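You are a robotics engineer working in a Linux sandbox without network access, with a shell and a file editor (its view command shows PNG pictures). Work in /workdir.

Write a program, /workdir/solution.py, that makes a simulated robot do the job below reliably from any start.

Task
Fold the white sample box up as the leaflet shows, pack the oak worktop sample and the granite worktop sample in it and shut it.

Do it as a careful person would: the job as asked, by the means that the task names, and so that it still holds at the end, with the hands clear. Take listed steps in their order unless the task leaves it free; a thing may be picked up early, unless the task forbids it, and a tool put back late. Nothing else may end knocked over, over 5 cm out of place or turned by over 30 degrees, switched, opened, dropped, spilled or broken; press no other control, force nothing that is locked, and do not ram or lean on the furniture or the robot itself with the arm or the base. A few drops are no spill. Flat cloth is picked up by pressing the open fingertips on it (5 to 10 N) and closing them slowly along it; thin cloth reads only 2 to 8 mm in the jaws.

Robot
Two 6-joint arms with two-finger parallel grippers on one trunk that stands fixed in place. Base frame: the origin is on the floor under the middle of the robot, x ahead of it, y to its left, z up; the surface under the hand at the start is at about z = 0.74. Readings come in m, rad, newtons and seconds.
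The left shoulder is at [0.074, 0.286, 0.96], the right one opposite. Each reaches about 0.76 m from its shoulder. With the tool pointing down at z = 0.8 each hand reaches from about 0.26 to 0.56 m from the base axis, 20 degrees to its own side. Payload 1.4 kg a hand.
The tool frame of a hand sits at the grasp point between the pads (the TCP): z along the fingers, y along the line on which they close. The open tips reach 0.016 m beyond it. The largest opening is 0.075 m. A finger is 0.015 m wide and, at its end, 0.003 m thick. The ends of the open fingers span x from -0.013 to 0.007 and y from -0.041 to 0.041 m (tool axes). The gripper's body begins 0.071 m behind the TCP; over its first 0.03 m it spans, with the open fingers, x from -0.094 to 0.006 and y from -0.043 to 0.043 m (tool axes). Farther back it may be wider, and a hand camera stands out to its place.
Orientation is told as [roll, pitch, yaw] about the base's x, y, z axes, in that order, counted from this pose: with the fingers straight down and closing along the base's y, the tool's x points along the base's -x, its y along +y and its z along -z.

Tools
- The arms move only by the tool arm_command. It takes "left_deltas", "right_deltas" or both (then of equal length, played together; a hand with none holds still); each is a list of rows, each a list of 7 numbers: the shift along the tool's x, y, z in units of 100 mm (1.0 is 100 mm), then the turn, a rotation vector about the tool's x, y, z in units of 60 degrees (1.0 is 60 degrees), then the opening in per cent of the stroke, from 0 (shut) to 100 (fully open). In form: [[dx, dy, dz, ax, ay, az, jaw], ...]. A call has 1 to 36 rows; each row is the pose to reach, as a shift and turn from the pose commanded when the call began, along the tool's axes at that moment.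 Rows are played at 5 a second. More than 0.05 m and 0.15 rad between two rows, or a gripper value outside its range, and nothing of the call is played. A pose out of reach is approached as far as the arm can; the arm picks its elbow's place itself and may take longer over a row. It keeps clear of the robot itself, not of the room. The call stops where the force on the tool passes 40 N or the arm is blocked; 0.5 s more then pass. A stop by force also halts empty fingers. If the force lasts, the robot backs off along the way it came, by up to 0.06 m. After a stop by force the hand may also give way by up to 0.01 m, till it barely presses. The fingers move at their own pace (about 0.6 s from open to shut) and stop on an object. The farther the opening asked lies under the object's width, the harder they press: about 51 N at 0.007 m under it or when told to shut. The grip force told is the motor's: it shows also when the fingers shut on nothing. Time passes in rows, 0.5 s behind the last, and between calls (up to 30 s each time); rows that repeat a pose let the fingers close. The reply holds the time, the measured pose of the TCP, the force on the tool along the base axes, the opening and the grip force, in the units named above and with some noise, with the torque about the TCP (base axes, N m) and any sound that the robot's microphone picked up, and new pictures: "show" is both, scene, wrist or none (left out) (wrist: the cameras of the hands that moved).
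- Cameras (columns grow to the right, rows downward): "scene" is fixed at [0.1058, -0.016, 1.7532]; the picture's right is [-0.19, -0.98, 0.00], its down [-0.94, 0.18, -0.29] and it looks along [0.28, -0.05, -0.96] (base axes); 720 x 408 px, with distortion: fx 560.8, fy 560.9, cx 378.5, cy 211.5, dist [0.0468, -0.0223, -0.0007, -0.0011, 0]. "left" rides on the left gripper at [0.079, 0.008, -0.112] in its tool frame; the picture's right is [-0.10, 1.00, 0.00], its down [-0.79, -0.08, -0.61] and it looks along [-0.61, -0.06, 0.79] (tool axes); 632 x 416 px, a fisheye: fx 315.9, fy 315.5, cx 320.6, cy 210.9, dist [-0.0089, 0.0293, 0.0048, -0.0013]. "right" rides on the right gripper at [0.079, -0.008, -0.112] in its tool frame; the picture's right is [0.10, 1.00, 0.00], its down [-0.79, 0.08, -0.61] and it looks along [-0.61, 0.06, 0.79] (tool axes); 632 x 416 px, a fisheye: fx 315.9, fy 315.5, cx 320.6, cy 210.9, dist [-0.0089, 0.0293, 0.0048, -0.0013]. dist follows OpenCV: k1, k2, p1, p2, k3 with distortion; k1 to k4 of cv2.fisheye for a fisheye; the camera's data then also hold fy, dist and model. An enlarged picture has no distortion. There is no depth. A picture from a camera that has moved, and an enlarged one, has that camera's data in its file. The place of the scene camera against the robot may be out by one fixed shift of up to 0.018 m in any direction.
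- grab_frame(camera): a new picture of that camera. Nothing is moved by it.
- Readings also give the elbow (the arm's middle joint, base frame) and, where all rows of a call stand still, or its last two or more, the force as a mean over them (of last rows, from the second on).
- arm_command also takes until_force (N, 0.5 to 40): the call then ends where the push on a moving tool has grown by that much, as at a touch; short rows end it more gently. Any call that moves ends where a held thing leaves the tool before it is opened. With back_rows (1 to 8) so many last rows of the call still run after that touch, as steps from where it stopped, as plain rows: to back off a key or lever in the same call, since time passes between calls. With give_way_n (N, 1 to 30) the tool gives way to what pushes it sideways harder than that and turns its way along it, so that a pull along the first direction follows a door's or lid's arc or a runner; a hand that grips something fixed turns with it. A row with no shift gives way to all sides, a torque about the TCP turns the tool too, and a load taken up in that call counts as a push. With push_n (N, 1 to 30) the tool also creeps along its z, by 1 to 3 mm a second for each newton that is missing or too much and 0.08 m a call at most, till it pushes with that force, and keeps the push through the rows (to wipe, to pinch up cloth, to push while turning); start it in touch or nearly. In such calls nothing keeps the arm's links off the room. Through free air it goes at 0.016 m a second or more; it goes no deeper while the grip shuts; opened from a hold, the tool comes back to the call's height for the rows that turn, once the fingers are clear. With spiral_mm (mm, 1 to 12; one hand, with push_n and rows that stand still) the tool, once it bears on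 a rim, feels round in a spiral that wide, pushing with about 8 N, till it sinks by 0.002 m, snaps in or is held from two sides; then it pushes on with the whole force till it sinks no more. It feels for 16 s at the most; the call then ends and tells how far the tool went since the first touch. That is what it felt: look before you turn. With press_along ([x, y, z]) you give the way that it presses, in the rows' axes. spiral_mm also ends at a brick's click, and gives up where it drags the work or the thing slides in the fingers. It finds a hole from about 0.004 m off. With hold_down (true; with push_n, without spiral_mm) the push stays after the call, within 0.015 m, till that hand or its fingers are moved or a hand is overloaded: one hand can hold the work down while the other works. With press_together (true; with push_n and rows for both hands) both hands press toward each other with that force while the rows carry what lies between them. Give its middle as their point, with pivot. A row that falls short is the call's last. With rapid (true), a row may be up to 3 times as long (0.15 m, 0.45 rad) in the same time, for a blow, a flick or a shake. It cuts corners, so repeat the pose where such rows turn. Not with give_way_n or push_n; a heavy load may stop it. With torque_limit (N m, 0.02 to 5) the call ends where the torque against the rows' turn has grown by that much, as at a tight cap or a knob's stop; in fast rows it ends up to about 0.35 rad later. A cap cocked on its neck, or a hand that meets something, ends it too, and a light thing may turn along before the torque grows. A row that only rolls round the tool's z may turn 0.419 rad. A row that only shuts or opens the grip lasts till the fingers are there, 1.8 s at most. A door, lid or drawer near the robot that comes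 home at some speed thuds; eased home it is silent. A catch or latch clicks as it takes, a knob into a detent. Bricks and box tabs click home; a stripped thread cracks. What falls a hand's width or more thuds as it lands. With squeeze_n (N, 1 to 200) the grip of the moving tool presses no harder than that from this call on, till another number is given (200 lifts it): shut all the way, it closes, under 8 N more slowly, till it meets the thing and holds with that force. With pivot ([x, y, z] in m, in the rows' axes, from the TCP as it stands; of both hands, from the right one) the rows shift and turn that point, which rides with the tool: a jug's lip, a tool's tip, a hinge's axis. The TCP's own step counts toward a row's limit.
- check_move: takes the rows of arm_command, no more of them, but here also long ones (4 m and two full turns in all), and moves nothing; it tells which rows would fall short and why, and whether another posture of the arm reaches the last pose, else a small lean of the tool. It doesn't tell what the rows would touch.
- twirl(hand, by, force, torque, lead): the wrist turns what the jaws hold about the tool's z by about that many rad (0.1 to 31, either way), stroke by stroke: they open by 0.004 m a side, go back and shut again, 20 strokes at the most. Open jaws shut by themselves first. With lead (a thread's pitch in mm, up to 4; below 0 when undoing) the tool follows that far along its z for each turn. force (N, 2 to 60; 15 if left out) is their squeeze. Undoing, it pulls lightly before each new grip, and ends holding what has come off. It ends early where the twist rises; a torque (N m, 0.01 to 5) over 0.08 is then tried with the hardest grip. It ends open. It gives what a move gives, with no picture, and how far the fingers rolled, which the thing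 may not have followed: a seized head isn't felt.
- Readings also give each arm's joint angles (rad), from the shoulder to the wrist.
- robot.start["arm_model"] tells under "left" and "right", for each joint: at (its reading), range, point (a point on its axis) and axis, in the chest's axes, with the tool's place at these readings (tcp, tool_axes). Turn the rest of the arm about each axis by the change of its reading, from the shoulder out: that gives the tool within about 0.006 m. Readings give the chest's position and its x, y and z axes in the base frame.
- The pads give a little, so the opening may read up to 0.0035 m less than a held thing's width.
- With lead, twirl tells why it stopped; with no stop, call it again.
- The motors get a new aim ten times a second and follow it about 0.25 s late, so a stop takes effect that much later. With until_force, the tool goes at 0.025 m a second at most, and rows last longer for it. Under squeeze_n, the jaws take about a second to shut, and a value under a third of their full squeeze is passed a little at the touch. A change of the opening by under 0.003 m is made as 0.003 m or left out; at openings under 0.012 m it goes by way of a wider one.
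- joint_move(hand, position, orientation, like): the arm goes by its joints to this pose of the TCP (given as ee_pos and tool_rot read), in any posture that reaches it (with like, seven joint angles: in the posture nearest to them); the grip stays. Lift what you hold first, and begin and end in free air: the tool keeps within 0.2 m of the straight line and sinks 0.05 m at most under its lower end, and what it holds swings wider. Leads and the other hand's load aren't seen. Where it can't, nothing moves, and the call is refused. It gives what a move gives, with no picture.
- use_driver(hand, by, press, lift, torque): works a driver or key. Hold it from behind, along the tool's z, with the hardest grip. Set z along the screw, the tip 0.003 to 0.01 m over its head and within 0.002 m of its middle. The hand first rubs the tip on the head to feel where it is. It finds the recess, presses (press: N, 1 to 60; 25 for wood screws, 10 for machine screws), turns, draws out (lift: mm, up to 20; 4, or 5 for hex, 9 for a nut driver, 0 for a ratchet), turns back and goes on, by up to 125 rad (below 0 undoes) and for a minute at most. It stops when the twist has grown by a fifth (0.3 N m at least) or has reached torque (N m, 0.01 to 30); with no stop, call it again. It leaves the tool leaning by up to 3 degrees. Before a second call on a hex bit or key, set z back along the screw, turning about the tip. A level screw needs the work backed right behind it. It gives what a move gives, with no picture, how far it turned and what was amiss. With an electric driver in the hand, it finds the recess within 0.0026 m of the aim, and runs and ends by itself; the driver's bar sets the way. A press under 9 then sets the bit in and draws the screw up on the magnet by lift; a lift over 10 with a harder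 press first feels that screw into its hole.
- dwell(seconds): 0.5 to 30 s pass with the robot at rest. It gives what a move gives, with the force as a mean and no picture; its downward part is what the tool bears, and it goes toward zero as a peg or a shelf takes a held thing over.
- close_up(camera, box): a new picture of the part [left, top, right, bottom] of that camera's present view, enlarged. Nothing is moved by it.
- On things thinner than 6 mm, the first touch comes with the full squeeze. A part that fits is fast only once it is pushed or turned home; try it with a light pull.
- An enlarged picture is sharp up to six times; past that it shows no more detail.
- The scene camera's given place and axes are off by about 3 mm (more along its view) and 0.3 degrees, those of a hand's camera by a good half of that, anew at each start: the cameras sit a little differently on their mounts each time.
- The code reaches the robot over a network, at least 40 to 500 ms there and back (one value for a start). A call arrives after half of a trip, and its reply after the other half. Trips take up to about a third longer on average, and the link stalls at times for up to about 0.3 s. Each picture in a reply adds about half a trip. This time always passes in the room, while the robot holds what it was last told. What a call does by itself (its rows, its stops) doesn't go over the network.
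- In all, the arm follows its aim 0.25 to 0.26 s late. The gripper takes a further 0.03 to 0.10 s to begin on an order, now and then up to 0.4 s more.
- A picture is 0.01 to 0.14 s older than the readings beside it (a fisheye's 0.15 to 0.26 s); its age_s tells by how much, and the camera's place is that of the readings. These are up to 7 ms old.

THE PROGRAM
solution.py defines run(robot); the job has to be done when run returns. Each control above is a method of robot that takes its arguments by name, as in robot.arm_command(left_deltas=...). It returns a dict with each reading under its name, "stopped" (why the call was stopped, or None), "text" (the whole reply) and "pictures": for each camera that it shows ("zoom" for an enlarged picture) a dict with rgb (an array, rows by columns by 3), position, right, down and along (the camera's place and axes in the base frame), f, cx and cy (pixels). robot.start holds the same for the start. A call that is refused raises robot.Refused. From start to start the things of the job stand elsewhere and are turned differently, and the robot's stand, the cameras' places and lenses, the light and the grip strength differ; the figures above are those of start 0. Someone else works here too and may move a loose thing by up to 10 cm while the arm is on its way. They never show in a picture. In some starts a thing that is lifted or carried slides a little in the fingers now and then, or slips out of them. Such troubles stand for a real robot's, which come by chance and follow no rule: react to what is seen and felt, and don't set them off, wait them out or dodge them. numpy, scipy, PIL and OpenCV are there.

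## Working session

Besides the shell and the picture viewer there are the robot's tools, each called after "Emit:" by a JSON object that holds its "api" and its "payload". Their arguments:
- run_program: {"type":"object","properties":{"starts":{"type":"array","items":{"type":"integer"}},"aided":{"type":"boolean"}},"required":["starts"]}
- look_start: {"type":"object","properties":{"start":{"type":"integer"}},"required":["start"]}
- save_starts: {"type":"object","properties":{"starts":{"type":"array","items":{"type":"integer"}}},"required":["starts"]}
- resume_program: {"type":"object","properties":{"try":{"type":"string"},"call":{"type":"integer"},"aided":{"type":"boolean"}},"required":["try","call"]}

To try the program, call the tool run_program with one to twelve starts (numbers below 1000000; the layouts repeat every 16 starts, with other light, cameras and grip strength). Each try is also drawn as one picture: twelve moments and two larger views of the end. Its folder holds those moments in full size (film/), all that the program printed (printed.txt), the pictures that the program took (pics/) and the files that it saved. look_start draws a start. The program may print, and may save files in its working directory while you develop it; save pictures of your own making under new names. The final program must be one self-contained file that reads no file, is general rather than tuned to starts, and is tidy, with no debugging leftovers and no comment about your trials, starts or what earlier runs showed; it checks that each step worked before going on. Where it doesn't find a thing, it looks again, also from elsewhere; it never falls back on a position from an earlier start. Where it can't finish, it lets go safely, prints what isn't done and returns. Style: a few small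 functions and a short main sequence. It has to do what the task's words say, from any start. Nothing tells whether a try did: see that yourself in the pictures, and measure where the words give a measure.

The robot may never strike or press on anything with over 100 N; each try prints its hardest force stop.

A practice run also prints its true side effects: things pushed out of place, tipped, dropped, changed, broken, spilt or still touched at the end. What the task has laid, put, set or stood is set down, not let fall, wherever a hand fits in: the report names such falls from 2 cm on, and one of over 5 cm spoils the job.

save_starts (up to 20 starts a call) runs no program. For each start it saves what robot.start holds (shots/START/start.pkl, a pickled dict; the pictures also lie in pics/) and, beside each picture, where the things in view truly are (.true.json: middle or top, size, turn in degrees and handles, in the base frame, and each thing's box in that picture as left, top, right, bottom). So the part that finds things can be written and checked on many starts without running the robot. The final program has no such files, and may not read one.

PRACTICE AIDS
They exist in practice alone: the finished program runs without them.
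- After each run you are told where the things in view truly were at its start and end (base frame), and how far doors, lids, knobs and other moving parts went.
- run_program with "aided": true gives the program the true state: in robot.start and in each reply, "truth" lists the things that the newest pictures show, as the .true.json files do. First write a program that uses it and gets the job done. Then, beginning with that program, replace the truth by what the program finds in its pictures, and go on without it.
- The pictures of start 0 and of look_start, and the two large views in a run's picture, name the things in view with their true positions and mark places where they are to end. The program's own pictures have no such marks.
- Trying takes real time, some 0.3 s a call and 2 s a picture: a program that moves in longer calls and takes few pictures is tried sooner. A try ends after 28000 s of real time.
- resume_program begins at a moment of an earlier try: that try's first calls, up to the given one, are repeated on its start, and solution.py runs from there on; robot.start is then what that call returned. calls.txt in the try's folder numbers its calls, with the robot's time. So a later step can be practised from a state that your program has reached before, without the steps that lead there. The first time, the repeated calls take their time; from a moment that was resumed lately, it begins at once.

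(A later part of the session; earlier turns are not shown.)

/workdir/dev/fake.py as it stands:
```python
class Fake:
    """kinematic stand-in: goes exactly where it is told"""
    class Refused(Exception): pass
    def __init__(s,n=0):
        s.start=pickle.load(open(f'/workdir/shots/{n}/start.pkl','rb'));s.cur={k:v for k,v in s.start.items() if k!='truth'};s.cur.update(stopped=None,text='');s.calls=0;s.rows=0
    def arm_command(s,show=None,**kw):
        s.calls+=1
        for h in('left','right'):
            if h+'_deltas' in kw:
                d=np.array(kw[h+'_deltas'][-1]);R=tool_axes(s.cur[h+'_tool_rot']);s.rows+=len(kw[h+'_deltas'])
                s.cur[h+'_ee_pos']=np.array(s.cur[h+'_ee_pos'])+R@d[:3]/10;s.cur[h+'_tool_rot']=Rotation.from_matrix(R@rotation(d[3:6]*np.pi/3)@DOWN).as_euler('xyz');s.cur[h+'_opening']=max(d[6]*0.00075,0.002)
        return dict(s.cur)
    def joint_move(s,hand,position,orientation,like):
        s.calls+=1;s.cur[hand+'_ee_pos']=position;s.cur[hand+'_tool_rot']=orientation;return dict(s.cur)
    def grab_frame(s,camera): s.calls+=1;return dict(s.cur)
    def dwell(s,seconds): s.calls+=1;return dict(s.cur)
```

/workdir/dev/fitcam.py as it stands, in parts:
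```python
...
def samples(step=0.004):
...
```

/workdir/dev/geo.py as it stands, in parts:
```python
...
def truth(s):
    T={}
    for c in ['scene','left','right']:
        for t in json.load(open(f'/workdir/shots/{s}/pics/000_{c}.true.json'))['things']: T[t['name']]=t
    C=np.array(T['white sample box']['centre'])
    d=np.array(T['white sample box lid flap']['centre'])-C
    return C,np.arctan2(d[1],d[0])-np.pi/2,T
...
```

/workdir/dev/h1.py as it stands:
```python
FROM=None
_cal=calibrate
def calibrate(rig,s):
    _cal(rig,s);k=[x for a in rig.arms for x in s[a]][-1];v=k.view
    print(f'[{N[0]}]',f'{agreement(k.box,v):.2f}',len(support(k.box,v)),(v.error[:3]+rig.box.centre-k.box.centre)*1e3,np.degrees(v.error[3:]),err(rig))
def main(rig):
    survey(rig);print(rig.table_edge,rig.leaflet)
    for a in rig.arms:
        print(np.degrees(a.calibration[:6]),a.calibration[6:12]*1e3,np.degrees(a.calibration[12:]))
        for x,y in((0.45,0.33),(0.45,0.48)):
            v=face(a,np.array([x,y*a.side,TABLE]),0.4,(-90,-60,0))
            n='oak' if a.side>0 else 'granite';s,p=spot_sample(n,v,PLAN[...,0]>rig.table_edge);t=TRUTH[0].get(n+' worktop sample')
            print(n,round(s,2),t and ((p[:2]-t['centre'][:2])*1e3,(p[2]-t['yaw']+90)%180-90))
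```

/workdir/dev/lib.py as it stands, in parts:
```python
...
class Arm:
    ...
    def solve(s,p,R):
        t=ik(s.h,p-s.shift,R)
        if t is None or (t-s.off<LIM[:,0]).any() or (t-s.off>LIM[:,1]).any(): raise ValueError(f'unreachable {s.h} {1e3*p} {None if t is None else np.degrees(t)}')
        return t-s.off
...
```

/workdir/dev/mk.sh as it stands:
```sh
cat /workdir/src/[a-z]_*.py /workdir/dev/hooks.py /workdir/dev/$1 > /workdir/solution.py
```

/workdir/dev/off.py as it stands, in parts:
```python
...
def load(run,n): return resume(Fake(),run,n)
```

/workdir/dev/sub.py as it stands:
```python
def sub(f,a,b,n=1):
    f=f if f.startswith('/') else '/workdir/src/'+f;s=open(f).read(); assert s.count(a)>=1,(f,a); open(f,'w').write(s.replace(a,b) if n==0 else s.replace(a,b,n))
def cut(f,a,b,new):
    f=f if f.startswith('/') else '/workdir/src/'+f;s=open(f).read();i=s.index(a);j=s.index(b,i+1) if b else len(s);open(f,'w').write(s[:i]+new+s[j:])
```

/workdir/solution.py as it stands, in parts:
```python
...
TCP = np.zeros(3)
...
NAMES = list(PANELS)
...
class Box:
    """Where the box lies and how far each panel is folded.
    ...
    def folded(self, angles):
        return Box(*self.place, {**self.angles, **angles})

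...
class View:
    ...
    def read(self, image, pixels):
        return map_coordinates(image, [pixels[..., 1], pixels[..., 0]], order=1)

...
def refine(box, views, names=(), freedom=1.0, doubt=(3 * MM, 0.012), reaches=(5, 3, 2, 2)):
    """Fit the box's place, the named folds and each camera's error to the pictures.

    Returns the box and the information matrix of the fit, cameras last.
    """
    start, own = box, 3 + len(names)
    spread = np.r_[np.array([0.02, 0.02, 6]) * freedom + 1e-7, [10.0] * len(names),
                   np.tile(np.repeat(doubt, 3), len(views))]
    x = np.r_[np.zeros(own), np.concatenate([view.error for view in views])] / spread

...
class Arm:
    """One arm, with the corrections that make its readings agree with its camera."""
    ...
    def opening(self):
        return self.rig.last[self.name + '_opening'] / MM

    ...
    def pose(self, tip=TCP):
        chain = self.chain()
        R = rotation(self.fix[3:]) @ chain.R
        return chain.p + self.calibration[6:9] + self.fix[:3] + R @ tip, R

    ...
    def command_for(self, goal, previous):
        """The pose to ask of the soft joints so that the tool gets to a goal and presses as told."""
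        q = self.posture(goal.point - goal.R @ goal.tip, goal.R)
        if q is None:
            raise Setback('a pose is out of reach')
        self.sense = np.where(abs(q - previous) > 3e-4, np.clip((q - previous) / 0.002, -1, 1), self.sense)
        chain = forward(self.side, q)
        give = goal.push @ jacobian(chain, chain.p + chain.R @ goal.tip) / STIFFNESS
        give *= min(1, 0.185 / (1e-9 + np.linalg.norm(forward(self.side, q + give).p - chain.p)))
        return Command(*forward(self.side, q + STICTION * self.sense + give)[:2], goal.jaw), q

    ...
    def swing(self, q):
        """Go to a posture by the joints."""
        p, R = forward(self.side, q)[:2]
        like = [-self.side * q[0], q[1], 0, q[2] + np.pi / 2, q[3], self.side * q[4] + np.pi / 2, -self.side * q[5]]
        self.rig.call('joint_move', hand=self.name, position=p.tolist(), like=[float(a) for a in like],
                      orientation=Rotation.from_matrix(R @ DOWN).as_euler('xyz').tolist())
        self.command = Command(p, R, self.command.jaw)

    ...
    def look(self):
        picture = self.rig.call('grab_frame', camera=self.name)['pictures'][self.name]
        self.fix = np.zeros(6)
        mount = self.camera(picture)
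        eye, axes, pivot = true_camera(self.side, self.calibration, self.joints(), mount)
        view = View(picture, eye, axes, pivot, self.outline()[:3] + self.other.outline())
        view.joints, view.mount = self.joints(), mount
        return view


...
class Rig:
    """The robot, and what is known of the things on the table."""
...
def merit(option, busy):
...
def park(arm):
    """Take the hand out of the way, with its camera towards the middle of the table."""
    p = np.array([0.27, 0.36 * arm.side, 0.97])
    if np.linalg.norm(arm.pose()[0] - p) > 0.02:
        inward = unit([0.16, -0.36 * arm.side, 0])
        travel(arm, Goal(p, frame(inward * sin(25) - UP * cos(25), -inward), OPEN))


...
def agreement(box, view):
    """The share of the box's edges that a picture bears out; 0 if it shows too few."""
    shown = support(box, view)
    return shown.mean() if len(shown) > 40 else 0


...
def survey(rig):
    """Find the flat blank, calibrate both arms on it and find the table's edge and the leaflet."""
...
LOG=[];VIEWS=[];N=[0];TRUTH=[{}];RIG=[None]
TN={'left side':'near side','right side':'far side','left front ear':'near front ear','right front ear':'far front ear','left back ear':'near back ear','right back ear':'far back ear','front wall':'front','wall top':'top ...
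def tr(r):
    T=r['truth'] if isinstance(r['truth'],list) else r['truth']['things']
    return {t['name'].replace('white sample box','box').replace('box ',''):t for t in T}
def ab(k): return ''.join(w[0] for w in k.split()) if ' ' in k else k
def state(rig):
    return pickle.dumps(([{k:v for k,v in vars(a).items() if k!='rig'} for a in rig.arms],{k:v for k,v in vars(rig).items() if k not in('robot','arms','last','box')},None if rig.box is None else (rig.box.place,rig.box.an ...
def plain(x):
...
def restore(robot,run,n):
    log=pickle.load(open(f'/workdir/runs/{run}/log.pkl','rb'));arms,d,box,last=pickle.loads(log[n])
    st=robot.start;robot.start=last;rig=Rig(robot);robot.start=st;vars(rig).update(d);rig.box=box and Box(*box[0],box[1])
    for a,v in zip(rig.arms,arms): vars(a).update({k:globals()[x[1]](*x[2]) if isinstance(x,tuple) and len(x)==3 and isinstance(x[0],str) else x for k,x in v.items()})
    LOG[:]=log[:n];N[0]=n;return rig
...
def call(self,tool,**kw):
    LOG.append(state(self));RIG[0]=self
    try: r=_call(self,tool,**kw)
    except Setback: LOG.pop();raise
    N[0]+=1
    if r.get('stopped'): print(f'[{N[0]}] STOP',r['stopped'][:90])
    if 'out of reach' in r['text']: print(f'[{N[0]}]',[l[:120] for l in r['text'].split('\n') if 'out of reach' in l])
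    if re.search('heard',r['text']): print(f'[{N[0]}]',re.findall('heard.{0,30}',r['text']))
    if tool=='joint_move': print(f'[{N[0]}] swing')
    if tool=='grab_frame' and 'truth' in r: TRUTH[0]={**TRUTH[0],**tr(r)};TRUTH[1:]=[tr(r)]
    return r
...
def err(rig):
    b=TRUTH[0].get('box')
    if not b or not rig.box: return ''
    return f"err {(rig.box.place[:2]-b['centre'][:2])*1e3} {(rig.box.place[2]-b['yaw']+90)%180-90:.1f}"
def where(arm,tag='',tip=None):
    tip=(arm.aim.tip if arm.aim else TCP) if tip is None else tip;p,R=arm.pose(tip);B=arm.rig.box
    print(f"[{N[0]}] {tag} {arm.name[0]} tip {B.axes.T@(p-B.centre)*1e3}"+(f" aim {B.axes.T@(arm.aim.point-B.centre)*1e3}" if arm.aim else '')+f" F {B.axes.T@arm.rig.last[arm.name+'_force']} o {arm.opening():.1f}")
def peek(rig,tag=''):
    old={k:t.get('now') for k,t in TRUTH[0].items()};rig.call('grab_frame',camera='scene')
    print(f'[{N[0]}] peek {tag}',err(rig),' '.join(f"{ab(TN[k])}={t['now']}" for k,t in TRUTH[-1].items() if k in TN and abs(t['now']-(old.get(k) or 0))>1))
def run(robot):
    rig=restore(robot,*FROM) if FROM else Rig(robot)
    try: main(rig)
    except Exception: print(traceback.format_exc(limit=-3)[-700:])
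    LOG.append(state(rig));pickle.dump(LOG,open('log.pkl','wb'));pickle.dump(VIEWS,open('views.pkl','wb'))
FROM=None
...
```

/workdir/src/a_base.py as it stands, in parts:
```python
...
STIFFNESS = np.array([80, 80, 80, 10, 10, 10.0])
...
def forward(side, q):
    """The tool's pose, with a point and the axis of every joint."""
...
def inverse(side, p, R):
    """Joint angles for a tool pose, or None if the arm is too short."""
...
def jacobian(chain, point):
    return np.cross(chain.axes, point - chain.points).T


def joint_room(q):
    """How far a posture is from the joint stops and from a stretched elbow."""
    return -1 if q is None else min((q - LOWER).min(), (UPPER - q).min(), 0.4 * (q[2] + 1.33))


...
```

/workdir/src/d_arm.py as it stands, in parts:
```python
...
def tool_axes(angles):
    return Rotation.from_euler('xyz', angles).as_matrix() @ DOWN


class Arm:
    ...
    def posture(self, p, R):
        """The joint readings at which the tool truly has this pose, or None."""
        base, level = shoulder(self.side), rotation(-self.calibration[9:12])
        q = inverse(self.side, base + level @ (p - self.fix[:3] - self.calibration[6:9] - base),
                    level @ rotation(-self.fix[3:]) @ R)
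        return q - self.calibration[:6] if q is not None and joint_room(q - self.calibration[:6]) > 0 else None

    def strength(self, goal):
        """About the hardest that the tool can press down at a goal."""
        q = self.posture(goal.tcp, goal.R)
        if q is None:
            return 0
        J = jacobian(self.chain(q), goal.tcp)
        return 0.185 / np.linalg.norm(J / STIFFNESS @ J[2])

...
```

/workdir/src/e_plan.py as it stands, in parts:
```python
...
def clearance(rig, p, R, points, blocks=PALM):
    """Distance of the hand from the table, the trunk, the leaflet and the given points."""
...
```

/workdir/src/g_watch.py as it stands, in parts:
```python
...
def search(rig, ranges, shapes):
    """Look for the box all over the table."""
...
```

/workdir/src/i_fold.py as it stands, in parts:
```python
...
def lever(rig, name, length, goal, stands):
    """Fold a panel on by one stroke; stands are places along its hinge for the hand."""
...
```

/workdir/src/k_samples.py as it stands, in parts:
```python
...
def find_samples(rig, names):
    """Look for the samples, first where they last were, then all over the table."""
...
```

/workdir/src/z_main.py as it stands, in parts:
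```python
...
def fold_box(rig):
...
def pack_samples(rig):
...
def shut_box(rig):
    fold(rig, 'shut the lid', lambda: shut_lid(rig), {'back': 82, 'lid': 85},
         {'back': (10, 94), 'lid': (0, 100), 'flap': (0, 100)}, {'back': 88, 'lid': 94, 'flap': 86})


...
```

```bash
cd /workdir/dev && cat > hooks.py <<'EOF'


# ---- development hooks
import pickle, time, traceback, builtins
np.set_printoptions(precision=1, suppress=True, linewidth=200)
LOG=[];VIEWS=[];N=[0];TRUTH=[{},{}];RIG=[None];ASSIST=False;FROM=None;WATCH=();DBG=open('dbg.txt','w')
def note(*a): builtins.print(f'[{N[0]}]',*a,file=DBG,flush=True)
def print(*a): note('!!',*a);builtins.print(f'[{N[0]}]',str(a[0])[:110])
TN={'left side':'near side','right side':'far side','left front ear':'near front ear','right front ear':'far front ear','left back ear':'near back ear','right back ear':'far back ear','front wall':'front','wall top':'top','inner wall':'inner','back wall':'back','lid':'lid','lid flap':'flap','left lid wing':'near wing','right lid wing':'far wing'}
def tr(r):
    T=r['truth'] if isinstance(r['truth'],list) else r['truth']['things']
    return {t['name'].replace('white sample box','box').replace('box ',''):t for t in T}
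def tangles(T,side):
    A={TN[k]:t['now'] for k,t in T.items() if k in TN}
    return A if side>0 else {k.replace('near','X').replace('far','near').replace('X','far'):v for k,v in A.items()}
def ab(k): return ''.join(w[0] for w in k.split()) if ' ' in k else k
def plain(x):
    if isinstance(x,tuple) and hasattr(x,'_fields'): return ('NT',type(x).__name__,tuple(x))
    return x
def state(rig):
    return pickle.dumps(([{k:plain(v) for k,v in vars(a).items() if k!='rig'} for a in rig.arms],{k:np.packbits(v) if k=='bare' else v for k,v in vars(rig).items() if k not in('robot','arms','last','box')},None if rig.box is None else (rig.box.place,rig.box.angles),{k:v for k,v in rig.last.items() if k not in('pictures','arm_model','truth')}))
def restore(robot,run,n):
    log=pickle.load(open(f'/workdir/runs/{run}/log.pkl','rb'));arms,d,box,last=pickle.loads(log[n])
    st=robot.start;robot.start=last;rig=Rig(robot);robot.start=st;d['bare']=np.unpackbits(d['bare'])[:rig.bare.size].reshape(rig.bare.shape)>0;vars(rig).update(d);rig.box=box and Box(*box[0],box[1])
    for a,v in zip(rig.arms,arms): vars(a).update({k:globals()[x[1]](*x[2]) if isinstance(x,tuple) and len(x)==3 and isinstance(x[0],str) else x for k,x in v.items()})
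    LOG[:]=log[:n];N[0]=n;return rig
def stack(): return [f.name for f in traceback.extract_stack()]
_call=Rig.call
def call(self,tool,**kw):
    LOG.append(state(self));RIG[0]=self
    try: r=_call(self,tool,**kw)
    except Setback: LOG.pop();raise
    N[0]+=1
    if r.get('stopped'): note('STOP',r['stopped'][:90],stack()[-5:-2])
    if 'out of reach' in r['text']: note([l[:150] for l in r['text'].split('\n') if 'out of reach' in l])
    if re.search('heard',r['text']): note(re.findall('heard.{0,30}',r['text']))
    if tool=='joint_move': note('swing')
    if tool=='grab_frame' and 'truth' in r: TRUTH[:]=[{**TRUTH[0],**tr(r)},tr(r)]
    return r
Rig.call=call
_play=Rig.play
def play(self,paths,**kw):
    try: _play(self,paths,**kw)
    finally:
        S=stack()
        if set(S)&set(WATCH) and 'travel' not in S:
            for a in paths: where(a,[s for s in S if s not in('play','move')][-2])
            if 'truth' in self.last: peek(self)
Rig.play=play
_look=Arm.look
def look(self):
    v=_look(self);b=self.rig.box;v.n=N[0]
    VIEWS.append(dict(n=N[0],hand=self.name,lens=v.lens,jpg=cv2.imencode('.png',v.rgb)[1],mounted=v.mounted,pivot=v.pivot,free=np.packbits(v.free),joints=v.joints,mount=v.mount,box=b and (b.place,dict(b.angles)),truth=TRUTH[-1],tag=stack()[-6:-2]));v.rec=VIEWS[-1];return v
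Arm.look=look
def err(rig):
    b=TRUTH[0].get('box')
    if not b or not rig.box: return ''
    return f"err {(rig.box.place[:2]-b['centre'][:2])*1e3} {(rig.box.place[2]-b['yaw']+90)%180-90:.1f}"
def where(arm,tag='',tip=None):
    tip=(arm.aim.tip if arm.aim else TCP) if tip is None else tip;p,R=arm.pose(tip);B=arm.rig.box
    note(f"   {tag} {arm.name[0]} {B.axes.T@(p-B.centre)*1e3}"+(f" aim {B.axes.T@(arm.aim.point-B.centre)*1e3}" if arm.aim else '')+f" F {B.axes.T@arm.rig.last[arm.name+'_force']} o {arm.opening():.1f}")
def peek(rig,tag=''):
    old=tangles(TRUTH[0],rig.box.lid_side);rig.call('grab_frame',camera='scene')
    note(f'   peek {tag}',err(rig),' '.join(f"{ab(k)}={t}" for k,t in tangles(TRUTH[1],rig.box.lid_side).items() if abs(t-(old.get(k) or 0))>1))
_align=align
def align(arm,steady=False):
    rig=arm.rig;b=rig.box
    try: _align(arm,steady)
    finally:
        d=(rig.box.place-b.place)*[1e3,1e3,1];e=arm.fix*[1e3,1e3,1e3,57,57,57]
        if WATCH or abs(np.r_[d[:2],e[:3]]).max()>3.5 or abs(d[2])>1.2 or not arm.fix.any(): note(' align',stack()[-3],arm.name[0],d,e,err(rig))
_best=best_fit
def best_fit(guesses,views,ranges):
    b=_best(guesses,views,ranges);views[0].rec.update(ranges=ranges,guesses=[(g.place,g.angles) for g in guesses]);AG[0]=b and [f'{agreement(b,v):.2f}' for v in views];return b
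AG=[0]
_inspect=inspect
def inspect(rig,ranges,expected=None):
    b=rig.box;_inspect(rig,ranges,expected);A=tangles(TRUTH[0],b.lid_side);now=rig.box.angles
    note('see',' '.join(f"{ab(k)}={now[k]:.0f}"+(f"/{A[k]:.0f}" if k in A else '')+('*' if abs(now[k]-A.get(k,now[k]))>4 else '') for k in NAMES if k in ranges or abs(now[k]-A.get(k,now[k]))>4),'moved',(rig.box.place-b.place)*[1e3,1e3,1],err(rig),*(AG[0] or ()))
    if ASSIST: rig.box=rig.box.folded({k:A[k] for k in A if abs(now[k]-A[k])>5 and k in ranges})
_sight=sight_samples
def sight_samples(rig,view,names):
    f=_sight(rig,view,names)
    for n in names:
        t=TRUTH[1].get(n+' worktop sample');p=rig.samples.get(n)
        note(n,(p*[1e3,1e3,1] if n in f else 'none'),t and (f"err {(p[:2]-t['centre'][:2])*1e3} {(p[2]-t['yaw']+90)%180-90:.0f}" if n in f else t['centre']))
    return f
_choose=choose
def choose(options,busy=None):
    who=stack()[-3];o=_choose(options,busy)
    if WATCH and who!='face': note(' plan',who,o.arm.name,str(o.choice)[-60:],round(merit(o,busy),2))
    return o
def main(rig):
    if rig.box is None: survey(rig);note('survey',err(rig),rig.table_edge,rig.leaflet)
    if not rig.samples: find_samples(rig,('oak','granite'))
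    fold_box(rig);pack_samples(rig);shut_box(rig);print('done');park(*rig.arms)
def run(robot):
    rig=restore(robot,*FROM) if FROM else Rig(robot);t=time.time()
    try: main(rig)
    except (Unfinished,Setback) as e: print('END '+str(e));note(traceback.format_exc()[-900:])
    except Exception: print('CRASH');note(traceback.format_exc()[-1500:])
    note('real',round(time.time()-t));LOG.append(state(rig));pickle.dump(LOG,open('log.pkl','wb'));pickle.dump(VIEWS,open('views.pkl','wb'))
EOF
echo "ASSIST=True" > h1.py; sh mk.sh h1.py; python3 -c "import ast;ast.parse(open('/workdir/solution.py').read())"
```

```text
(no output)
```

Emit:
{"api": "run_program", "payload": {"starts": [8,3], "aided": true}}

```text
start 8: the program ran to its end; ended at 128 s after 55 calls; force stops 1, the hardest at 40 N; side effects: none; picture: runs/088_start8/film.png
truly, at the start (base frame, m): white sample box middle [0.435, -0.031, 0.741], turned 4.0 degrees; oak worktop sample middle [0.518, 0.355, 0.75], turned 154.0 degrees; white sample box inside top [0.435, -0.03, 0.743], turned 4.0 degrees; granite worktop sample middle [0.533, -0.407, 0.75], turned 36.0 degrees; white sample box left lid wing middle [0.321, 0.162, 0.741], turned to 0.0 degrees (shut 90.0, open 0.0); white sample box left front ear middle [0.331, -0.141, 0.741], turned to -0.0 degrees (shut 90.0, open 0.0); white sample box lid middle [0.421, 0.165, 0.741], turned to 0.0 degrees (shut 90.0, open 0.0); white sample box lid flap middle [0.415, 0.257, 0.741], turned to 0.0 degrees (shut 90.0, open 0.0); white sample box inner wall middle [0.446, -0.188, 0.741], turned to 0.0 degrees (shut 90.0, open 0.0); white sample box wall top middle [0.444, -0.16, 0.741], turned to -0.0 degrees (shut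 90.0, open 0.0); white sample box left back ear middle [0.317, 0.061, 0.741], turned to 0.0 degrees (shut 90.0, open 0.0); white sample box back wall middle [0.428, 0.07, 0.741], turned to -0.0 degrees (shut 90.0, open 0.0); white sample box front wall middle [0.442, -0.132, 0.741], turned to -0.0 degrees (shut 90.0, open 0.0); white sample box left side middle [0.324, -0.039, 0.741], turned to 0.0 degrees (shut 90.0, open 0.0); white sample box right lid wing middle [0.521, 0.176, 0.741], turned to 0.0 degrees (shut 90.0, open 0.0); white sample box right back ear middle [0.539, 0.077, 0.741], turned to 0.0 degrees (shut 90.0, open 0.0)
truly, at the end (base frame, m): white sample box middle [0.436, -0.032, 0.741], turned 4.0 degrees; oak worktop sample middle [0.518, 0.355, 0.75], turned 154.0 degrees; white sample box inside top [0.435, -0.031, 0.743], turned 4.0 degrees; granite worktop sample middle [0.533, -0.407, 0.75], turned 36.0 degrees; white sample box left side middle [0.325, -0.041, 0.742], turned to 0.1 degrees (shut 90.0, open 0.0); white sample box left back ear middle [0.317, 0.06, 0.742], turned to 0.1 degrees (shut 90.0, open 0.0); white sample box back wall middle [0.428, 0.069, 0.741], turned to 0.0 degrees (shut 90.0, open 0.0); white sample box left front ear middle [0.332, -0.143, 0.742], turned to 0.0 degrees (shut 90.0, open 0.0); white sample box front wall middle [0.443, -0.133, 0.742], turned to 0.0 degrees (shut 90.0, open 0.0); white sample box left lid wing middle [0.32, 0.16, 0.742], turned to 0.0 degrees (shut 90.0, open 0.0); white sample box wall top middle [0.445, -0.161, 0.742], turned to -0.0 degrees (shut 90.0, open 0.0); white sample box lid middle [0.421, 0.164, 0.741], turned to -0.0 degrees (shut 90.0, open 0.0); white sample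 box inner wall middle [0.447, -0.189, 0.742], turned to -0.0 degrees (shut 90.0, open 0.0); white sample box right side middle [0.546, -0.024, 0.742], turned to 0.0 degrees (shut 90.0, open 0.0); white sample box right back ear middle [0.539, 0.076, 0.742], turned to 0.0 degrees (shut 90.0, open 0.0); white sample box right front ear middle [0.554, -0.126, 0.742], turned to 0.0 degrees (shut 90.0, open 0.0)
truly, parts that move: white sample box left lid wing turns from 90 (shut) to 0 (open) degrees: 0 at the start, 0 to 0 on the way, 0 at the end; white sample box left front ear turns from 90 (shut) to 0 (open) degrees: -0 at the start, -0 to -0 on the way, 0 at the end; white sample box lid turns from 90 (shut) to 0 (open) degrees: 0 at the start, 0 to 0 on the way, -0 at the end; white sample box lid flap turns from 90 (shut) to 0 (open) degrees: 0 at the start, 0 to 0 on the way, 0 at the end; white sample box inner wall turns from 90 (shut) to 0 (open) degrees: 0 at the start, 0 to 0 on the way, -0 at the end; white sample box wall top turns from 90 (shut) to 0 (open) degrees: -0 at the start, -0 to -0 on the way, -0 at the end; white sample box left back ear turns from 90 (shut) to 0 (open) degrees: 0 at the start, 0 to 0.1 on the way, 0.1 at the end; white sample box back wall turns from 90 (shut) to 0 (open) degrees: -0 at the start, -0 to -0 on the way, 0 at the end
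[52] fold the near side up: stopped in row 5 (left hand): the force on the tool passed its limit at 40 N (the readi
[55] CRASH

start 3: the program ran to its end; ended at 122 s after 51 calls; force stops 0; side effects: none; picture: runs/088_start3/film.png
truly, at the start (base frame, m): white sample box middle [0.449, -0.16, 0.741], turned -8.0 degrees; oak worktop sample middle [0.5, 0.295, 0.75], turned 128.0 degrees; white sample box inside top [0.45, -0.159, 0.743], turned -8.0 degrees; granite worktop sample middle [0.479, -0.438, 0.75], turned 162.0 degrees; white sample box inner wall middle [0.426, -0.315, 0.741], turned to 0.0 degrees (shut 90.0, open 0.0); white sample box left front ear middle [0.325, -0.245, 0.741], turned to -0.0 degrees (shut 90.0, open 0.0); short pine block middle [0.55, 0.68, 0.91], turned -5.0 degrees; white sample box wall top middle [0.431, -0.288, 0.741], turned to -0.0 degrees (shut 90.0, open 0.0); white sample box front wall middle [0.435, -0.26, 0.741], turned to -0.0 degrees (shut 90.0, open 0.0); white sample box lid flap middle [0.492, 0.125, 0.741], turned to 0.0 degrees (shut 90.0, open 0.0); white sample box left lid wing middle [0.379, 0.053, 0.741], turned to 0.0 degrees (shut 90.0, open 0.0); white sample box left side middle [0.339, -0.144, 0.741], turned to 0.0 degrees (shut 90.0, open 0.0)
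truly, at the end (base frame, m): white sample box middle [0.448, -0.16, 0.741], turned -9.0 degrees; oak worktop sample middle [0.5, 0.295, 0.75], turned 128.0 degrees; white sample box inside top [0.448, -0.158, 0.743], turned -9.0 degrees; granite worktop sample middle [0.479, -0.438, 0.75], turned 162.0 degrees; white sample box left side middle [0.338, -0.144, 0.748], turned to 14.7 degrees (shut 90.0, open 0.0); white sample box left front ear middle [0.323, -0.245, 0.748], turned to 0.0 degrees (shut 90.0, open 0.0); white sample box left back ear middle [0.353, -0.044, 0.748], turned to 0.3 degrees (shut 90.0, open 0.0); white sample box front wall middle [0.433, -0.26, 0.742], turned to 0.0 degrees (shut 90.0, open 0.0); white sample box back wall middle [0.462, -0.06, 0.742], turned to 0.1 degrees (shut 90.0, open 0.0); white sample box wall top middle [0.428, -0.288, 0.742], turned to -0.0 degrees (shut 90.0, open 0.0); white sample box inner wall middle [0.424, -0.315, 0.742], turned to -0.0 degrees (shut 90.0, open 0.0); white sample box right side middle [0.557, -0.177, 0.742], turned to 0.0 degrees (shut 90.0, open 0.0); white sample box left lid wing middle [0.378, 0.053, 0.742], turned to 0.0 degrees (shut 90.0, open 0.0); white sample box lid middle [0.477, 0.035, 0.742], turned to -0.1 degrees (shut 90.0, open 0.0); white sample box right front ear middle [0.542, -0.278, 0.742], turned to 0.0 degrees (shut 90.0, open 0.0); white sample box right back ear middle [0.572, -0.077, 0.742], turned to 0.0 degrees (shut 90.0, open 0.0)
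truly, parts that move: white sample box inner wall turns from 90 (shut) to 0 (open) degrees: 0 at the start, 0 to 0 on the way, -0 at the end; white sample box left front ear turns from 90 (shut) to 0 (open) degrees: -0 at the start, -0 to -0 on the way, 0 at the end; white sample box wall top turns from 90 (shut) to 0 (open) degrees: -0 at the start, -0 to -0 on the way, -0 at the end; white sample box front wall turns from 90 (shut) to 0 (open) degrees: -0 at the start, -0 to -0 on the way, 0 at the end; white sample box lid flap turns from 90 (shut) to 0 (open) degrees: 0 at the start, 0 to 0 on the way, 0 at the end; white sample box left lid wing turns from 90 (shut) to 0 (open) degrees: 0 at the start, 0 to 0 on the way, 0 at the end; white sample box left side turns from 90 (shut) to 0 (open) degrees: 0 at the start, 0 to 14.7 on the way, 14.7 at the end; white sample box right front ear turns from 90 (shut) to 0 (open) degrees: -0 at the start, -0 to -0 on the way, 0 at the end
[51] CRASH
```

```bash
cd /workdir/runs; cat 088_start8/dbg.txt | cut -c1-220; cat 088_start3/dbg.txt | cut -c1-220 | head -12
```

```text
[42] survey err [1.8 2. ] 0.0 0.2600000000000002 (np.float64(0.5880000000000005), np.float64(-0.23599999999999915), np.float64(0.20800000000000046))
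[44] oak [516. 364. 153.] err [-2.  9.] -1
[44] granite none [0.533, -0.407, 0.75]
[47] granite [ 540. -408.   36.] err [ 7. -1.] 0
[52] STOP stopped in row 5 (left hand): the force on the tool passed its limit at 40 N (the readings ['move', 'play', 'play']
[52] !! fold the near side up: stopped in row 5 (left hand): the force on the tool passed its limit at 40 N (the readings are from after the stop); the commanded pose is now the measured one; looking again
[55] !! CRASH
[55] ^^^^^^^^^
  File "solution.py", line 1738, in fold_up
    fold(rig, f'fold the {name} up', lambda: lever(rig, name, length, goal, stands), {name: least},
    ~~~~^^^^^^^^^^^^^^^^^^^^^^^^^^^^^^^^^^^^^^^^^^^^^^^^^^^^^^^^^^^^^^^^^^^^^^^^^^^^^^^^^^^^^^^^^^^
         {name: (0, 110)}, tries=10)
         ^^^^^^^^^^^^^^^^^^^^^^^^^^^
  File "solution.py", line 1733, in fold
    ensure(rig, what, lambda: all(rig.box.angles[name] >= angle for name, angle in least.items()),
    ~~~~~~^^^^^^^^^^^^^^^^^^^^^^^^^^^^^^^^^^^^^^^^^^^^^^^^^^^^^^^^^^^^^^^^^^^^^^^^^^^^^^^^^^^^^^^^
           prepared_action, lambda: inspect(rig, ranges, expected), tries)
           ^^^^^^^^^^^^^^^^^^^^^^^^^^^^^^^^^^^^^^^^^^^^^^^^^^^^^^^^^^^^^^^
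  File "solution.py", line 1694, in ensure
    check()
    ~~~~~^^
  File "solution.py", line 1734, in <lambda>
    prepared_action, lambda: inspect(rig, ranges, expected), tries)
                             ~~~~~~~^^^^^^^^^^^^^^^^^^^^^^^
  File "solution.py", line 1878, in inspect
    b=rig.box;_inspect(rig,ranges,expected);A=tangles(TRUTH[0],b.lid_side);now=rig.box.angles
              ~~~~~~~~^^^^^^^^^^^^^^^^^^^^^
  File "solution.py", line 1092, in inspect
    shapes = [rig.box] + [rig.box.folded(expected)] * bool(expected)
                          ~~~~~~~~~~~~~~^^^^^^^^^^
  File "solution.py", line 242, in folded
    return Box(*self.place, {**self.angles, **angles})
                            ^^^^^^^^^^^^^^^^^^^^^^^^^
TypeError: 'NoneType' object is not a mapping

[55] real 104
[42] survey err [-5.8 -1.7] -0.4 0.25200000000000017 (np.float64(0.6080000000000005), np.float64(-0.20399999999999913), np.float64(0.22800000000000048))
[44] oak [496. 300. 129.] err [-4.  5.] 1
[44] granite none [0.479, -0.438, 0.75]
[47] granite [ 480. -440.  162.] err [ 1. -2.] 0
[51] !! CRASH
[51] ^^^^^^^^^
  File "solution.py", line 1738, in fold_up
    fold(rig, f'fold the {name} up', lambda: lever(rig, name, length, goal, stands), {name: least},
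    ~~~~^^^^^^^^^^^^^^^^^^^^^^^^^^^^^^^^^^^^^^^^^^^^^^^^^^^^^^^^^^^^^^^^^^^^^^^^^^^^^^^^^^^^^^^^^^^
         {name: (0, 110)}, tries=10)
         ^^^^^^^^^^^^^^^^^^^^^^^^^^^
  File "solution.py", line 1733, in fold
```

```bash
cd /workdir/dev && python3 - <<'EOF'
from sub import *
sub('g_watch.py',"shapes = [rig.box] + [rig.box.folded(expected)] * bool(expected)","shapes = [rig.box, rig.box.folded(expected)] if expected else [rig.box]")
EOF
cat > t4.py <<'EOF'
exec(open('v0.py').read());exec(open('fake.py').read())
from geo import truth
EDGE=[.21,.36,.32,.27,.16,.22,.26,.27,.26,.3,.25,.3,.21,.21,.3,.21];FOOT=[.55,.735,.68,.62,.555,.57,.61,.63,.585,.67,.655,.68,.56,.54,.68,.67]
class Done(Exception): pass
def choose(options,busy=None):
    O=[]
    for o in options:
        m=merit(o,busy)
        if m>-9:
            g=o.stations[3][0];q=o.arm.posture(g.tcp,g.R)
            O.append((round(m,2),o.arm.name[0],o.choice,round(o.arm.strength(g)),round(min(joint_room(o.arm.posture(g.tcp,g.R)) for g,_ in o.stations),2),round(1e3*min(clearance(o.arm.rig,g.tcp,g.R,p) for g,p in o.stations))))
    print(' '.join(str(x).replace('np.float64','') for x in sorted(O)[::-1][:3]));raise Done
for n in range(16):
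    rig=Rig(Fake(n));C,yaw,T=truth(n);rig.leaflet=(FOOT[n],C[1]-.25,C[1]+.25);park(*rig.arms)
    for name in('near side','far side'):
      for a in(0,60):
        rig.box=Box(*C[:2],(np.degrees(yaw)+90)%360-90).folded({name:a});print(n,name[0],a,end=' ')
        try: lever(rig,name,50,164,(0,-25,25,-50,50))
        except Done: pass
EOF
python3 t4.py | cut -c1-150; python3 - <<'EOF'
import pickle
L=pickle.load(open('/workdir/runs/088_start8/log.pkl','rb'))
for n in (51,52,53): l=pickle.loads(L[n])[3];print(n,{k:v for k,v in l.items() if k.startswith('left_') and k[5:8] in('ee_','for','joi','ope')})
EOF
```

```text
0 n 0 ((1.53), 'l', (25, 20, 1), 42, (0.32), 32) ((1.47), 'r', (0, -20, 1), 55, (0.24), 42) ((1.47), 'l', (50, 20, 1), 45, (0.39), 27)
0 n 60 ((1.53), 'l', (25, 20, 1), 41, (0.25), 32) ((1.47), 'l', (50, 20, 1), 44, (0.34), 33) ((1.43), 'l', (0, 30, 1), 36, (0.35), 24)
0 f 0 ((1.94), 'r', (0, 0, 1), 28, (0.35), 46) ((1.88), 'r', (25, 0, 1), 29, (0.32), 52) ((1.88), 'r', (-25, 0, 1), 28, (0.37), 40)
0 f 60 ((1.95), 'r', (0, 0, 1), 31, (0.42), 45) ((1.89), 'r', (-25, 0, 1), 30, (0.45), 45) ((1.88), 'r', (25, 0, 1), 32, (0.4), 45)
1 n 0 ((1.48), 'l', (50, 20, 1), 43, (0.26), 64) ((1.44), 'l', (0, 30, 1), 35, (0.29), 51) ((1.38), 'l', (25, 30, 1), 38, (0.36), 51)
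1 n 60 ((1.38), 'l', (25, 30, 1), 37, (0.28), 27) ((1.32), 'l', (50, 30, 1), 40, (0.35), 28) ((1.18), 'l', (0, 30, 1), 35, (0.19), 24)
1 f 0 ((1.13), 'l', (50, -30, -1), 21, (0.23), 51) ((0.62), 'l', (25, -30, -1), 20, (0.11), 51)
1 f 60 ((1.32), 'l', (50, -30, -1), 22, (0.31), 25) ((1.24), 'l', (25, -30, -1), 21, (0.23), 28) ((0.88), 'l', (50, -20, -1), 25, (0.1), 35)
2 n 0 ((1.47), 'l', (50, 20, 1), 55, (0.25), 64) ((1.45), 'l', (25, 20, 1), 52, (0.22), 65) ((1.45), 'l', (0, 30, 1), 49, (0.42), 51)
2 n 60 ((1.45), 'l', (0, 30, 1), 46, (0.33), 24) ((1.39), 'l', (25, 30, 1), 48, (0.35), 27) ((1.33), 'l', (50, 30, 1), 51, (0.34), 28)
2 f 0 ((1.3), 'l', (50, -20, -1), 23, (0.21), 65) ((1.24), 'l', (25, -30, -1), 21, (0.27), 51) ((1.22), 'l', (50, -30, -1), 21, (0.32), 51)
2 f 60 ((1.54), 'l', (25, -20, -1), 24, (0.25), 33) ((1.48), 'l', (50, -20, -1), 25, (0.31), 35) ((1.38), 'l', (50, -10, -1), 28, (0.19), 40)
3 n 0 ((1.45), 'r', (0, -30, -1), 58, (0.29), 51) ((1.39), 'r', (25, -30, -1), 57, (0.31), 39) ((1.39), 'r', (-25, -30, -1), 58, (0.26), 51)
3 n 60 ((1.25), 'r', (0, -30, -1), 53, (0.2), 22) ((1.14), 'r', (-25, -20, 1), 51, (0.18), 20) ((1.1), 'r', (-25, -30, -1), 54, (0.18), 27)
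3 f 0 ((1.71), 'r', (-50, 0, 1), 28, (0.23), 37) ((1.7), 'r', (-50, 0, -1), 23, (0.25), 49) ((1.68), 'r', (-25, 10, 1), 25, (0.24), 40)
3 f 60 ((1.88), 'r', (-25, 0, 1), 31, (0.29), 45) ((1.87), 'r', (0, 0, 1), 31, (0.23), 45) ((1.82), 'r', (-50, 0, 1), 31, (0.33), 45)
4 n 0 ((1.4), 'r', (-25, -20, 1), 56, (0.24), 23) ((1.33), 'r', (0, -30, 1), 54, (0.31), 24) ((1.32), 'l', (-50, 0, 1), 47, (0.16), 17)
4 n 60 ((1.92), 'l', (0, 0, 1), 53, (0.29), 20) ((1.7), 'l', (-25, 10, 1), 51, (0.42), 22) ((1.67), 'l', (-25, 0, 1), 49, (0.2), 30)
4 f 0 ((1.94), 'l', (0, 0, -1), 45, (0.33), 69) ((1.88), 'r', (-25, 0, 1), 28, (0.26), 60) ((1.88), 'l', (25, 0, -1), 47, (0.41), 69)
4 f 60 ((1.94), 'r', (0, 0, 1), 31, (0.32), 42) ((1.94), 'l', (0, 0, -1), 48, (0.37), 45) ((1.88), 'r', (-25, 0, 1), 31, (0.36), 42)
5 n 0 ((1.91), 'r', (0, 0, -1), 55, (0.24), 43) ((1.88), 'r', (-25, 0, -1), 55, (0.27), 36) ((1.82), 'r', (-50, 0, -1), 54, (0.29), 30)
5 n 60 ((1.78), 'r', (0, -10, -1), 59, (0.3), 39) ((1.72), 'r', (-25, -10, -1), 59, (0.31), 38) ((1.72), 'r', (-50, 0, -1), 52, (0.22), 45)
5 f 0 ((1.95), 'r', (0, 0, 1), 37, (0.42), 54) ((1.89), 'r', (-25, 0, 1), 37, (0.46), 60) ((1.88), 'r', (25, 0, 1), 37, (0.37), 48)
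5 f 60 ((1.95), 'r', (0, 0, 1), 42, (0.47), 45) ((1.89), 'r', (25, 0, 1), 41, (0.43), 45) ((1.89), 'r', (-25, 0, 1), 42, (0.51), 45)
6 n 0 ((1.53), 'r', (0, -20, -1), 58, (0.23), 65) ((1.48), 'r', (25, -20, -1), 58, (0.23), 64) ((1.45), 'r', (0, -30, -1), 60, (0.33), 51)
6 n 60 ((1.43), 'r', (0, -30, -1), 55, (0.24), 22) ((1.27), 'r', (-25, -20, 1), 53, (0.22), 20) ((1.27), 'r', (-25, -30, -1), 55, (0.22), 27)
6 f 0 ((1.87), 'r', (-25, 0, 1), 29, (0.26), 37) ((1.82), 'r', (-50, 0, 1), 29, (0.3), 41) ((1.77), 'r', (0, 10, 1), 26, (0.28), 40)
6 f 60 ((1.94), 'r', (0, 0, 1), 32, (0.31), 45) ((1.88), 'r', (-25, 0, 1), 32, (0.35), 45) ((1.87), 'r', (25, 0, 1), 32, (0.25), 45)
7 n 0 ((1.47), 'l', (50, 20, 1), 41, (0.27), 64) ((1.43), 'l', (0, 30, 1), 33, (0.29), 51) ((1.37), 'l', (25, 30, 1), 35, (0.37), 51)
7 n 60 ((1.37), 'l', (25, 30, 1), 35, (0.31), 27) ((1.31), 'l', (50, 30, 1), 37, (0.38), 28) ((1.26), 'l', (0, 30, 1), 32, (0.21), 24)
7 f 0 ((1.83), 'r', (0, 0, -1), 23, (0.25), 61) ((1.78), 'r', (-25, 0, -1), 24, (0.25), 54) ((1.76), 'r', (-25, 0, 1), 25, (0.22), 69)
7 f 60 ((1.94), 'r', (0, 0, 1), 27, (0.31), 45) ((1.88), 'r', (25, 0, 1), 27, (0.29), 45) ((1.88), 'r', (-25, 0, 1), 27, (0.33), 45)
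8 n 0 ((1.44), 'l', (0, 30, 1), 46, (0.36), 51) ((1.38), 'l', (25, 30, 1), 49, (0.4), 51) ((1.37), 'l', (-25, 30, 1), 43, (0.3), 40)
8 n 60 ((1.42), 'l', (0, 30, 1), 43, (0.25), 24) ((1.38), 'l', (25, 30, 1), 45, (0.29), 27) ((1.32), 'l', (50, 30, 1), 48, (0.3), 28)
8 f 0 ((1.09), 'l', (50, -30, -1), 20, (0.24), 23) ((0.83), 'l', (25, -30, -1), 20, (0.17), 21) ((0.63), 'r', (-50, 0, -1), 21, (0.11), 10)
8 f 60 ((1.48), 'r', (-50, 20, 1), 23, (0.27), 34) ((1.45), 'r', (-25, 20, 1), 23, (0.23), 33) ((1.36), 'r', (0, 30, 1), 21, (0.28), 23)
9 n 0 ((1.33), 'r', (0, -30, 1), 51, (0.26), 26) ((1.22), 'r', (0, -20, 1), 52, (0.18), 42) ((1.2), 'r', (-25, -30, 1), 52, (0.23), 26)
9 n 60 ((0.77), 'r', (0, -30, -1), 51, (0.08), 22) ((0.76), 'r', (-25, -20, 1), 49, (0.09), 20) ((0.66), 'r', (-50, -20, 1), 48, (0.07), 28)
9 f 0 ((1.73), 'r', (-25, 0, -1), 22, (0.24), 69) ((1.71), 'r', (-50, 0, -1), 23, (0.26), 69) ((1.67), 'r', (0, 10, -1), 22, (0.26), 56)
9 f 60 ((1.86), 'r', (-25, 0, 1), 29, (0.25), 45) ((1.81), 'r', (-50, 0, 1), 28, (0.29), 45) ((1.77), 'r', (0, 10, 1), 26, (0.26), 38)
10 n 0 ((1.05), 'r', (25, -30, 1), 47, (0.2), 26) ((1.01), 'r', (0, -30, 1), 48, (0.17), 26) ((0.87), 'r', (50, -30, 1), 46, (0.17), 26)
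10 n 60 
10 f 0 ((1.04), 'r', (0, 30, -1), 24, (0.17), 26) ((1.04), 'r', (0, 20, -1), 22, (0.13), 35) ((1.02), 'r', (-25, 20, -1), 23, (0.14), 38)
10 f 60 ((1.68), 'r', (-50, 0, -1), 23, (0.24), 45) ((1.66), 'r', (-25, 0, -1), 23, (0.22), 45) ((1.64), 'r', (0, 10, -1), 22, (0.24), 28)
11 n 0 ((1.32), 'r', (0, -30, -1), 53, (0.22), 51) ((1.3), 'r', (25, -30, -1), 51, (0.23), 39) ((1.25), 'r', (50, -30, -1), 49, (0.23), 41)
11 n 60 ((0.88), 'r', (-50, -30, 1), 46, (0.2), 18) ((0.86), 'r', (0, -30, -1), 48, (0.1), 22) ((0.83), 'r', (-25, -20, 1), 46, (0.11), 20)
11 f 0 ((1.37), 'r', (-50, 20, -1), 22, (0.27), 42) ((1.37), 'r', (-50, 10, -1), 21, (0.22), 56) ((1.32), 'r', (-25, 20, -1), 21, (0.23), 42)
11 f 60 ((1.54), 'r', (-25, 20, 1), 23, (0.25), 33) ((1.48), 'r', (-50, 20, 1), 23, (0.29), 34) ((1.47), 'r', (-50, 10, 1), 26, (0.21), 40)
12 n 0 ((1.85), 'r', (25, 0, -1), 54, (0.25), 38) ((1.8), 'r', (50, 0, -1), 56, (0.31), 28) ((1.76), 'r', (0, -10, -1), 54, (0.43), 40)
12 n 60 ((1.77), 'r', (0, -10, -1), 52, (0.37), 39) ((1.75), 'r', (50, 0, -1), 54, (0.23), 45) ((1.7), 'r', (25, -10, -1), 56, (0.42), 38)
12 f 0 ((1.88), 'r', (25, 0, 1), 41, (0.28), 48) ((1.82), 'r', (50, 0, 1), 43, (0.36), 58) ((1.78), 'r', (0, 10, 1), 34, (0.32), 48)
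12 f 60 ((1.91), 'r', (0, 0, 1), 42, (0.24), 45) ((1.88), 'r', (25, 0, 1), 44, (0.33), 45) ((1.82), 'r', (50, 0, 1), 47, (0.41), 45)
13 n 0 ((0.61), 'r', (-50, -20, -1), 66, (0.41), 2) ((0.57), 'l', (-50, 20, 1), 43, (0.27), 2) ((0.5), 'r', (-25, -30, -1), 69, (0.41), 2)
13 n 60 ((1.74), 'r', (0, -10, -1), 57, (0.24), 24) ((1.71), 'r', (-25, -10, -1), 57, (0.25), 25) ((1.65), 'r', (-50, -10, -1), 57, (0.26), 26)
13 f 0 ((1.95), 'r', (0, 0, 1), 35, (0.39), 69) ((1.89), 'r', (-25, 0, 1), 35, (0.43), 69) ((1.88), 'r', (25, 0, 1), 35, (0.34), 69)
13 f 60 ((1.95), 'r', (0, 0, 1), 39, (0.45), 45) ((1.89), 'r', (-25, 0, 1), 39, (0.49), 45) ((1.88), 'r', (25, 0, 1), 39, (0.41), 45)
14 n 0 ((1.7), 'l', (25, 10, 1), 48, (0.29), 68) ((1.64), 'l', (50, 10, 1), 51, (0.37), 68) ((1.6), 'l', (0, 20, 1), 43, (0.38), 65)
14 n 60 ((1.64), 'l', (50, 10, 1), 49, (0.29), 39) ((1.6), 'l', (0, 20, 1), 42, (0.33), 33) ((1.54), 'l', (25, 20, 1), 45, (0.4), 32)
14 f 0 ((1.61), 'l', (50, -10, -1), 33, (0.24), 68) ((1.55), 'l', (25, -20, -1), 27, (0.32), 64) ((1.5), 'l', (0, -20, -1), 26, (0.23), 64)
14 f 60 ((1.65), 'l', (50, -10, -1), 35, (0.3), 40) ((1.61), 'l', (0, -20, -1), 28, (0.29), 32) ((1.55), 'l', (25, -20, -1), 29, (0.37), 33)
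15 n 0 ((1.63), 'l', (50, 10, 1), 42, (0.27), 67) ((1.59), 'l', (0, 20, 1), 34, (0.27), 65) ((1.52), 'l', (25, 20, 1), 36, (0.36), 65)
15 n 60 ((1.54), 'l', (50, 10, 1), 42, (0.23), 39) ((1.53), 'l', (25, 20, 1), 37, (0.33), 32) ((1.5), 'l', (0, 20, 1), 34, (0.23), 33)
15 f 0 ((1.53), 'l', (25, -20, -1), 29, (0.25), 64) ((1.48), 'l', (50, -20, -1), 30, (0.34), 65) ((1.44), 'l', (0, -30, -1), 24, (0.33), 51)
15 f 60 ((1.55), 'r', (0, 0, 1), 23, (0.16), 45) ((1.54), 'l', (25, -20, -1), 30, (0.29), 33) ((1.48), 'r', (-25, 0, 1), 23, (0.15), 45)
51 {'left_ee_pos': [0.3227, -0.0285, 0.7581], 'left_force': [1.3, -1.5, 10.3], 'left_opening': 0.0748, 'left_joint angles': [0.815, 0.642, 0.0, 1.97, 0.103, 1.22, -0.599]}
52 {'left_ee_pos': [0.3275, -0.0326, 0.7611], 'left_force': [0.8, 0.7, -0.2], 'left_opening': 0.0694, 'left_joint angles': [0.812, 0.644, 0.0, 1.957, 0.099, 1.215, -0.599]}
53 {'left_ee_pos': [0.3265, -0.0312, 0.7611], 'left_force': [-1.3, -0.5, -1.1], 'left_opening': 0.075, 'left_joint angles': [0.812, 0.642, 0.0, 1.955, 0.112, 1.215, -0.6]}
```

```bash
cd /workdir/dev && cat > t5.py <<'EOF'
exec(open('v0.py').read());exec(open('fake.py').read());exec(open('hooks.py').read())
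F=Fake(8);rig=restore(F,'088_start8',48);F.cur.update(rig.last);arm=rig.arms[0]
L=pickle.load(open('/workdir/runs/088_start8/log.pkl','rb'))
for n in(50,51,52):
    a=pickle.loads(L[n])[0][0];l=pickle.loads(L[n])[3];c=a['command'][2];q=inverse(1,np.array(l['left_ee_pos']),tool_axes(l['left_tool_rot']));qc=inverse(1,c[0],c[1])
    ch=forward(1,q);J=np.vstack([jacobian(ch,ch.p),ch.axes.T]);print(n,np.degrees(q),np.degrees(qc-q),np.linalg.solve(J.T,STIFFNESS*(qc-q)),l['left_force'],l['left_ft_torque'],a['fix']*1e3)
print(pickle.loads(L[52])[3]['text'][:600])
EOF
python3 t5.py; cat dbg.txt | cut -c1-700; sed -n 46,56p ../runs/088_start8/calls.txt
```

```text
[48] 50
[48] 51
[48] 52
[48] time_s: 123.0
left_ee_pos: [0.3275, -0.0326, 0.7611]
left_tool_rot: [-0.023, -0.56, -1.485]
left_force: [0.8, 
[48] !! 50 [-47.4  27.3  19.5  17.4 -18.9  35. ] [ 0.2  0.5 -0.2 -0.5 -0.2 -0. ] [ 3.2 -2.2 -1.3  0.4  0.6 -0.2] [-3.2, 3.3, 0.1] [0.0, 0.05, -0.03] [ 0.1 -0.1  0.1  1.7 -4.3 -2. ]
[48] !! 51 [-46.7  36.8  22.8   6.  -20.1  34.3] [-0.1  3.6  2.3  6.2  0.8 -0.2] [ -0.5   0.4 -11.7   0.    0.2  -0.1] [1.3, -1.5, 10.3] [-0.01, 0.15, 0.05] [ 0.1 -0.1  0.1  1.7 -4.3 -2. ]
[48] !! 52 [-46.5  36.9  22.1   5.7 -20.4  34.3] [0. 0. 0. 0. 0. 0.] [ 0.  0. -0.  0.  0. -0.] [0.8, 0.7, -0.2] [-0.08, -0.04, -0.02] [ 0.1 -0.1  0.1  1.7 -4.3 -2. ]
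[48] !! time_s: 123.0
left_ee_pos: [0.3275, -0.0326, 0.7611]
left_tool_rot: [-0.023, -0.56, -1.485]
left_force: [0.8, 0.7, -0.2]
left_ft_torque: [-0.08, -0.04, -0.02]
left_opening: 0.0694
left_grasp_force: 0.0
left_joint angles: [0.812, 0.644, 0.0, 1.957, 0.099, 1.215, -0.599]
left_elbow: [0.1831, 0.1701, 1.1711]
right_ee_pos: [0.2732, -0.3606, 0.9684]
right_tool_rot: [-0.018, -0.456, 1.201]
right_force: [0.2, 0.2, -0.7]
right_ft_torque: [0.0, -0.03, -0.02]
right_opening: 0.075
right_grasp_force: 0.0
right_joint angles: [-0.428, -0.202, 0.0, 2.044, 1.311, 1.115, -1.628]
right_elbow: [0.03, -0.2861, 1.
46 111.7 s arm_command
47 111.8 s grab_frame
48 114.3 s arm_command
49 118.4 s arm_command
50 118.5 s grab_frame
51 121.5 s arm_command
52 123.0 s arm_command
53 125.1 s arm_command
54 126.3 s arm_command
55 127.6 s arm_command
```

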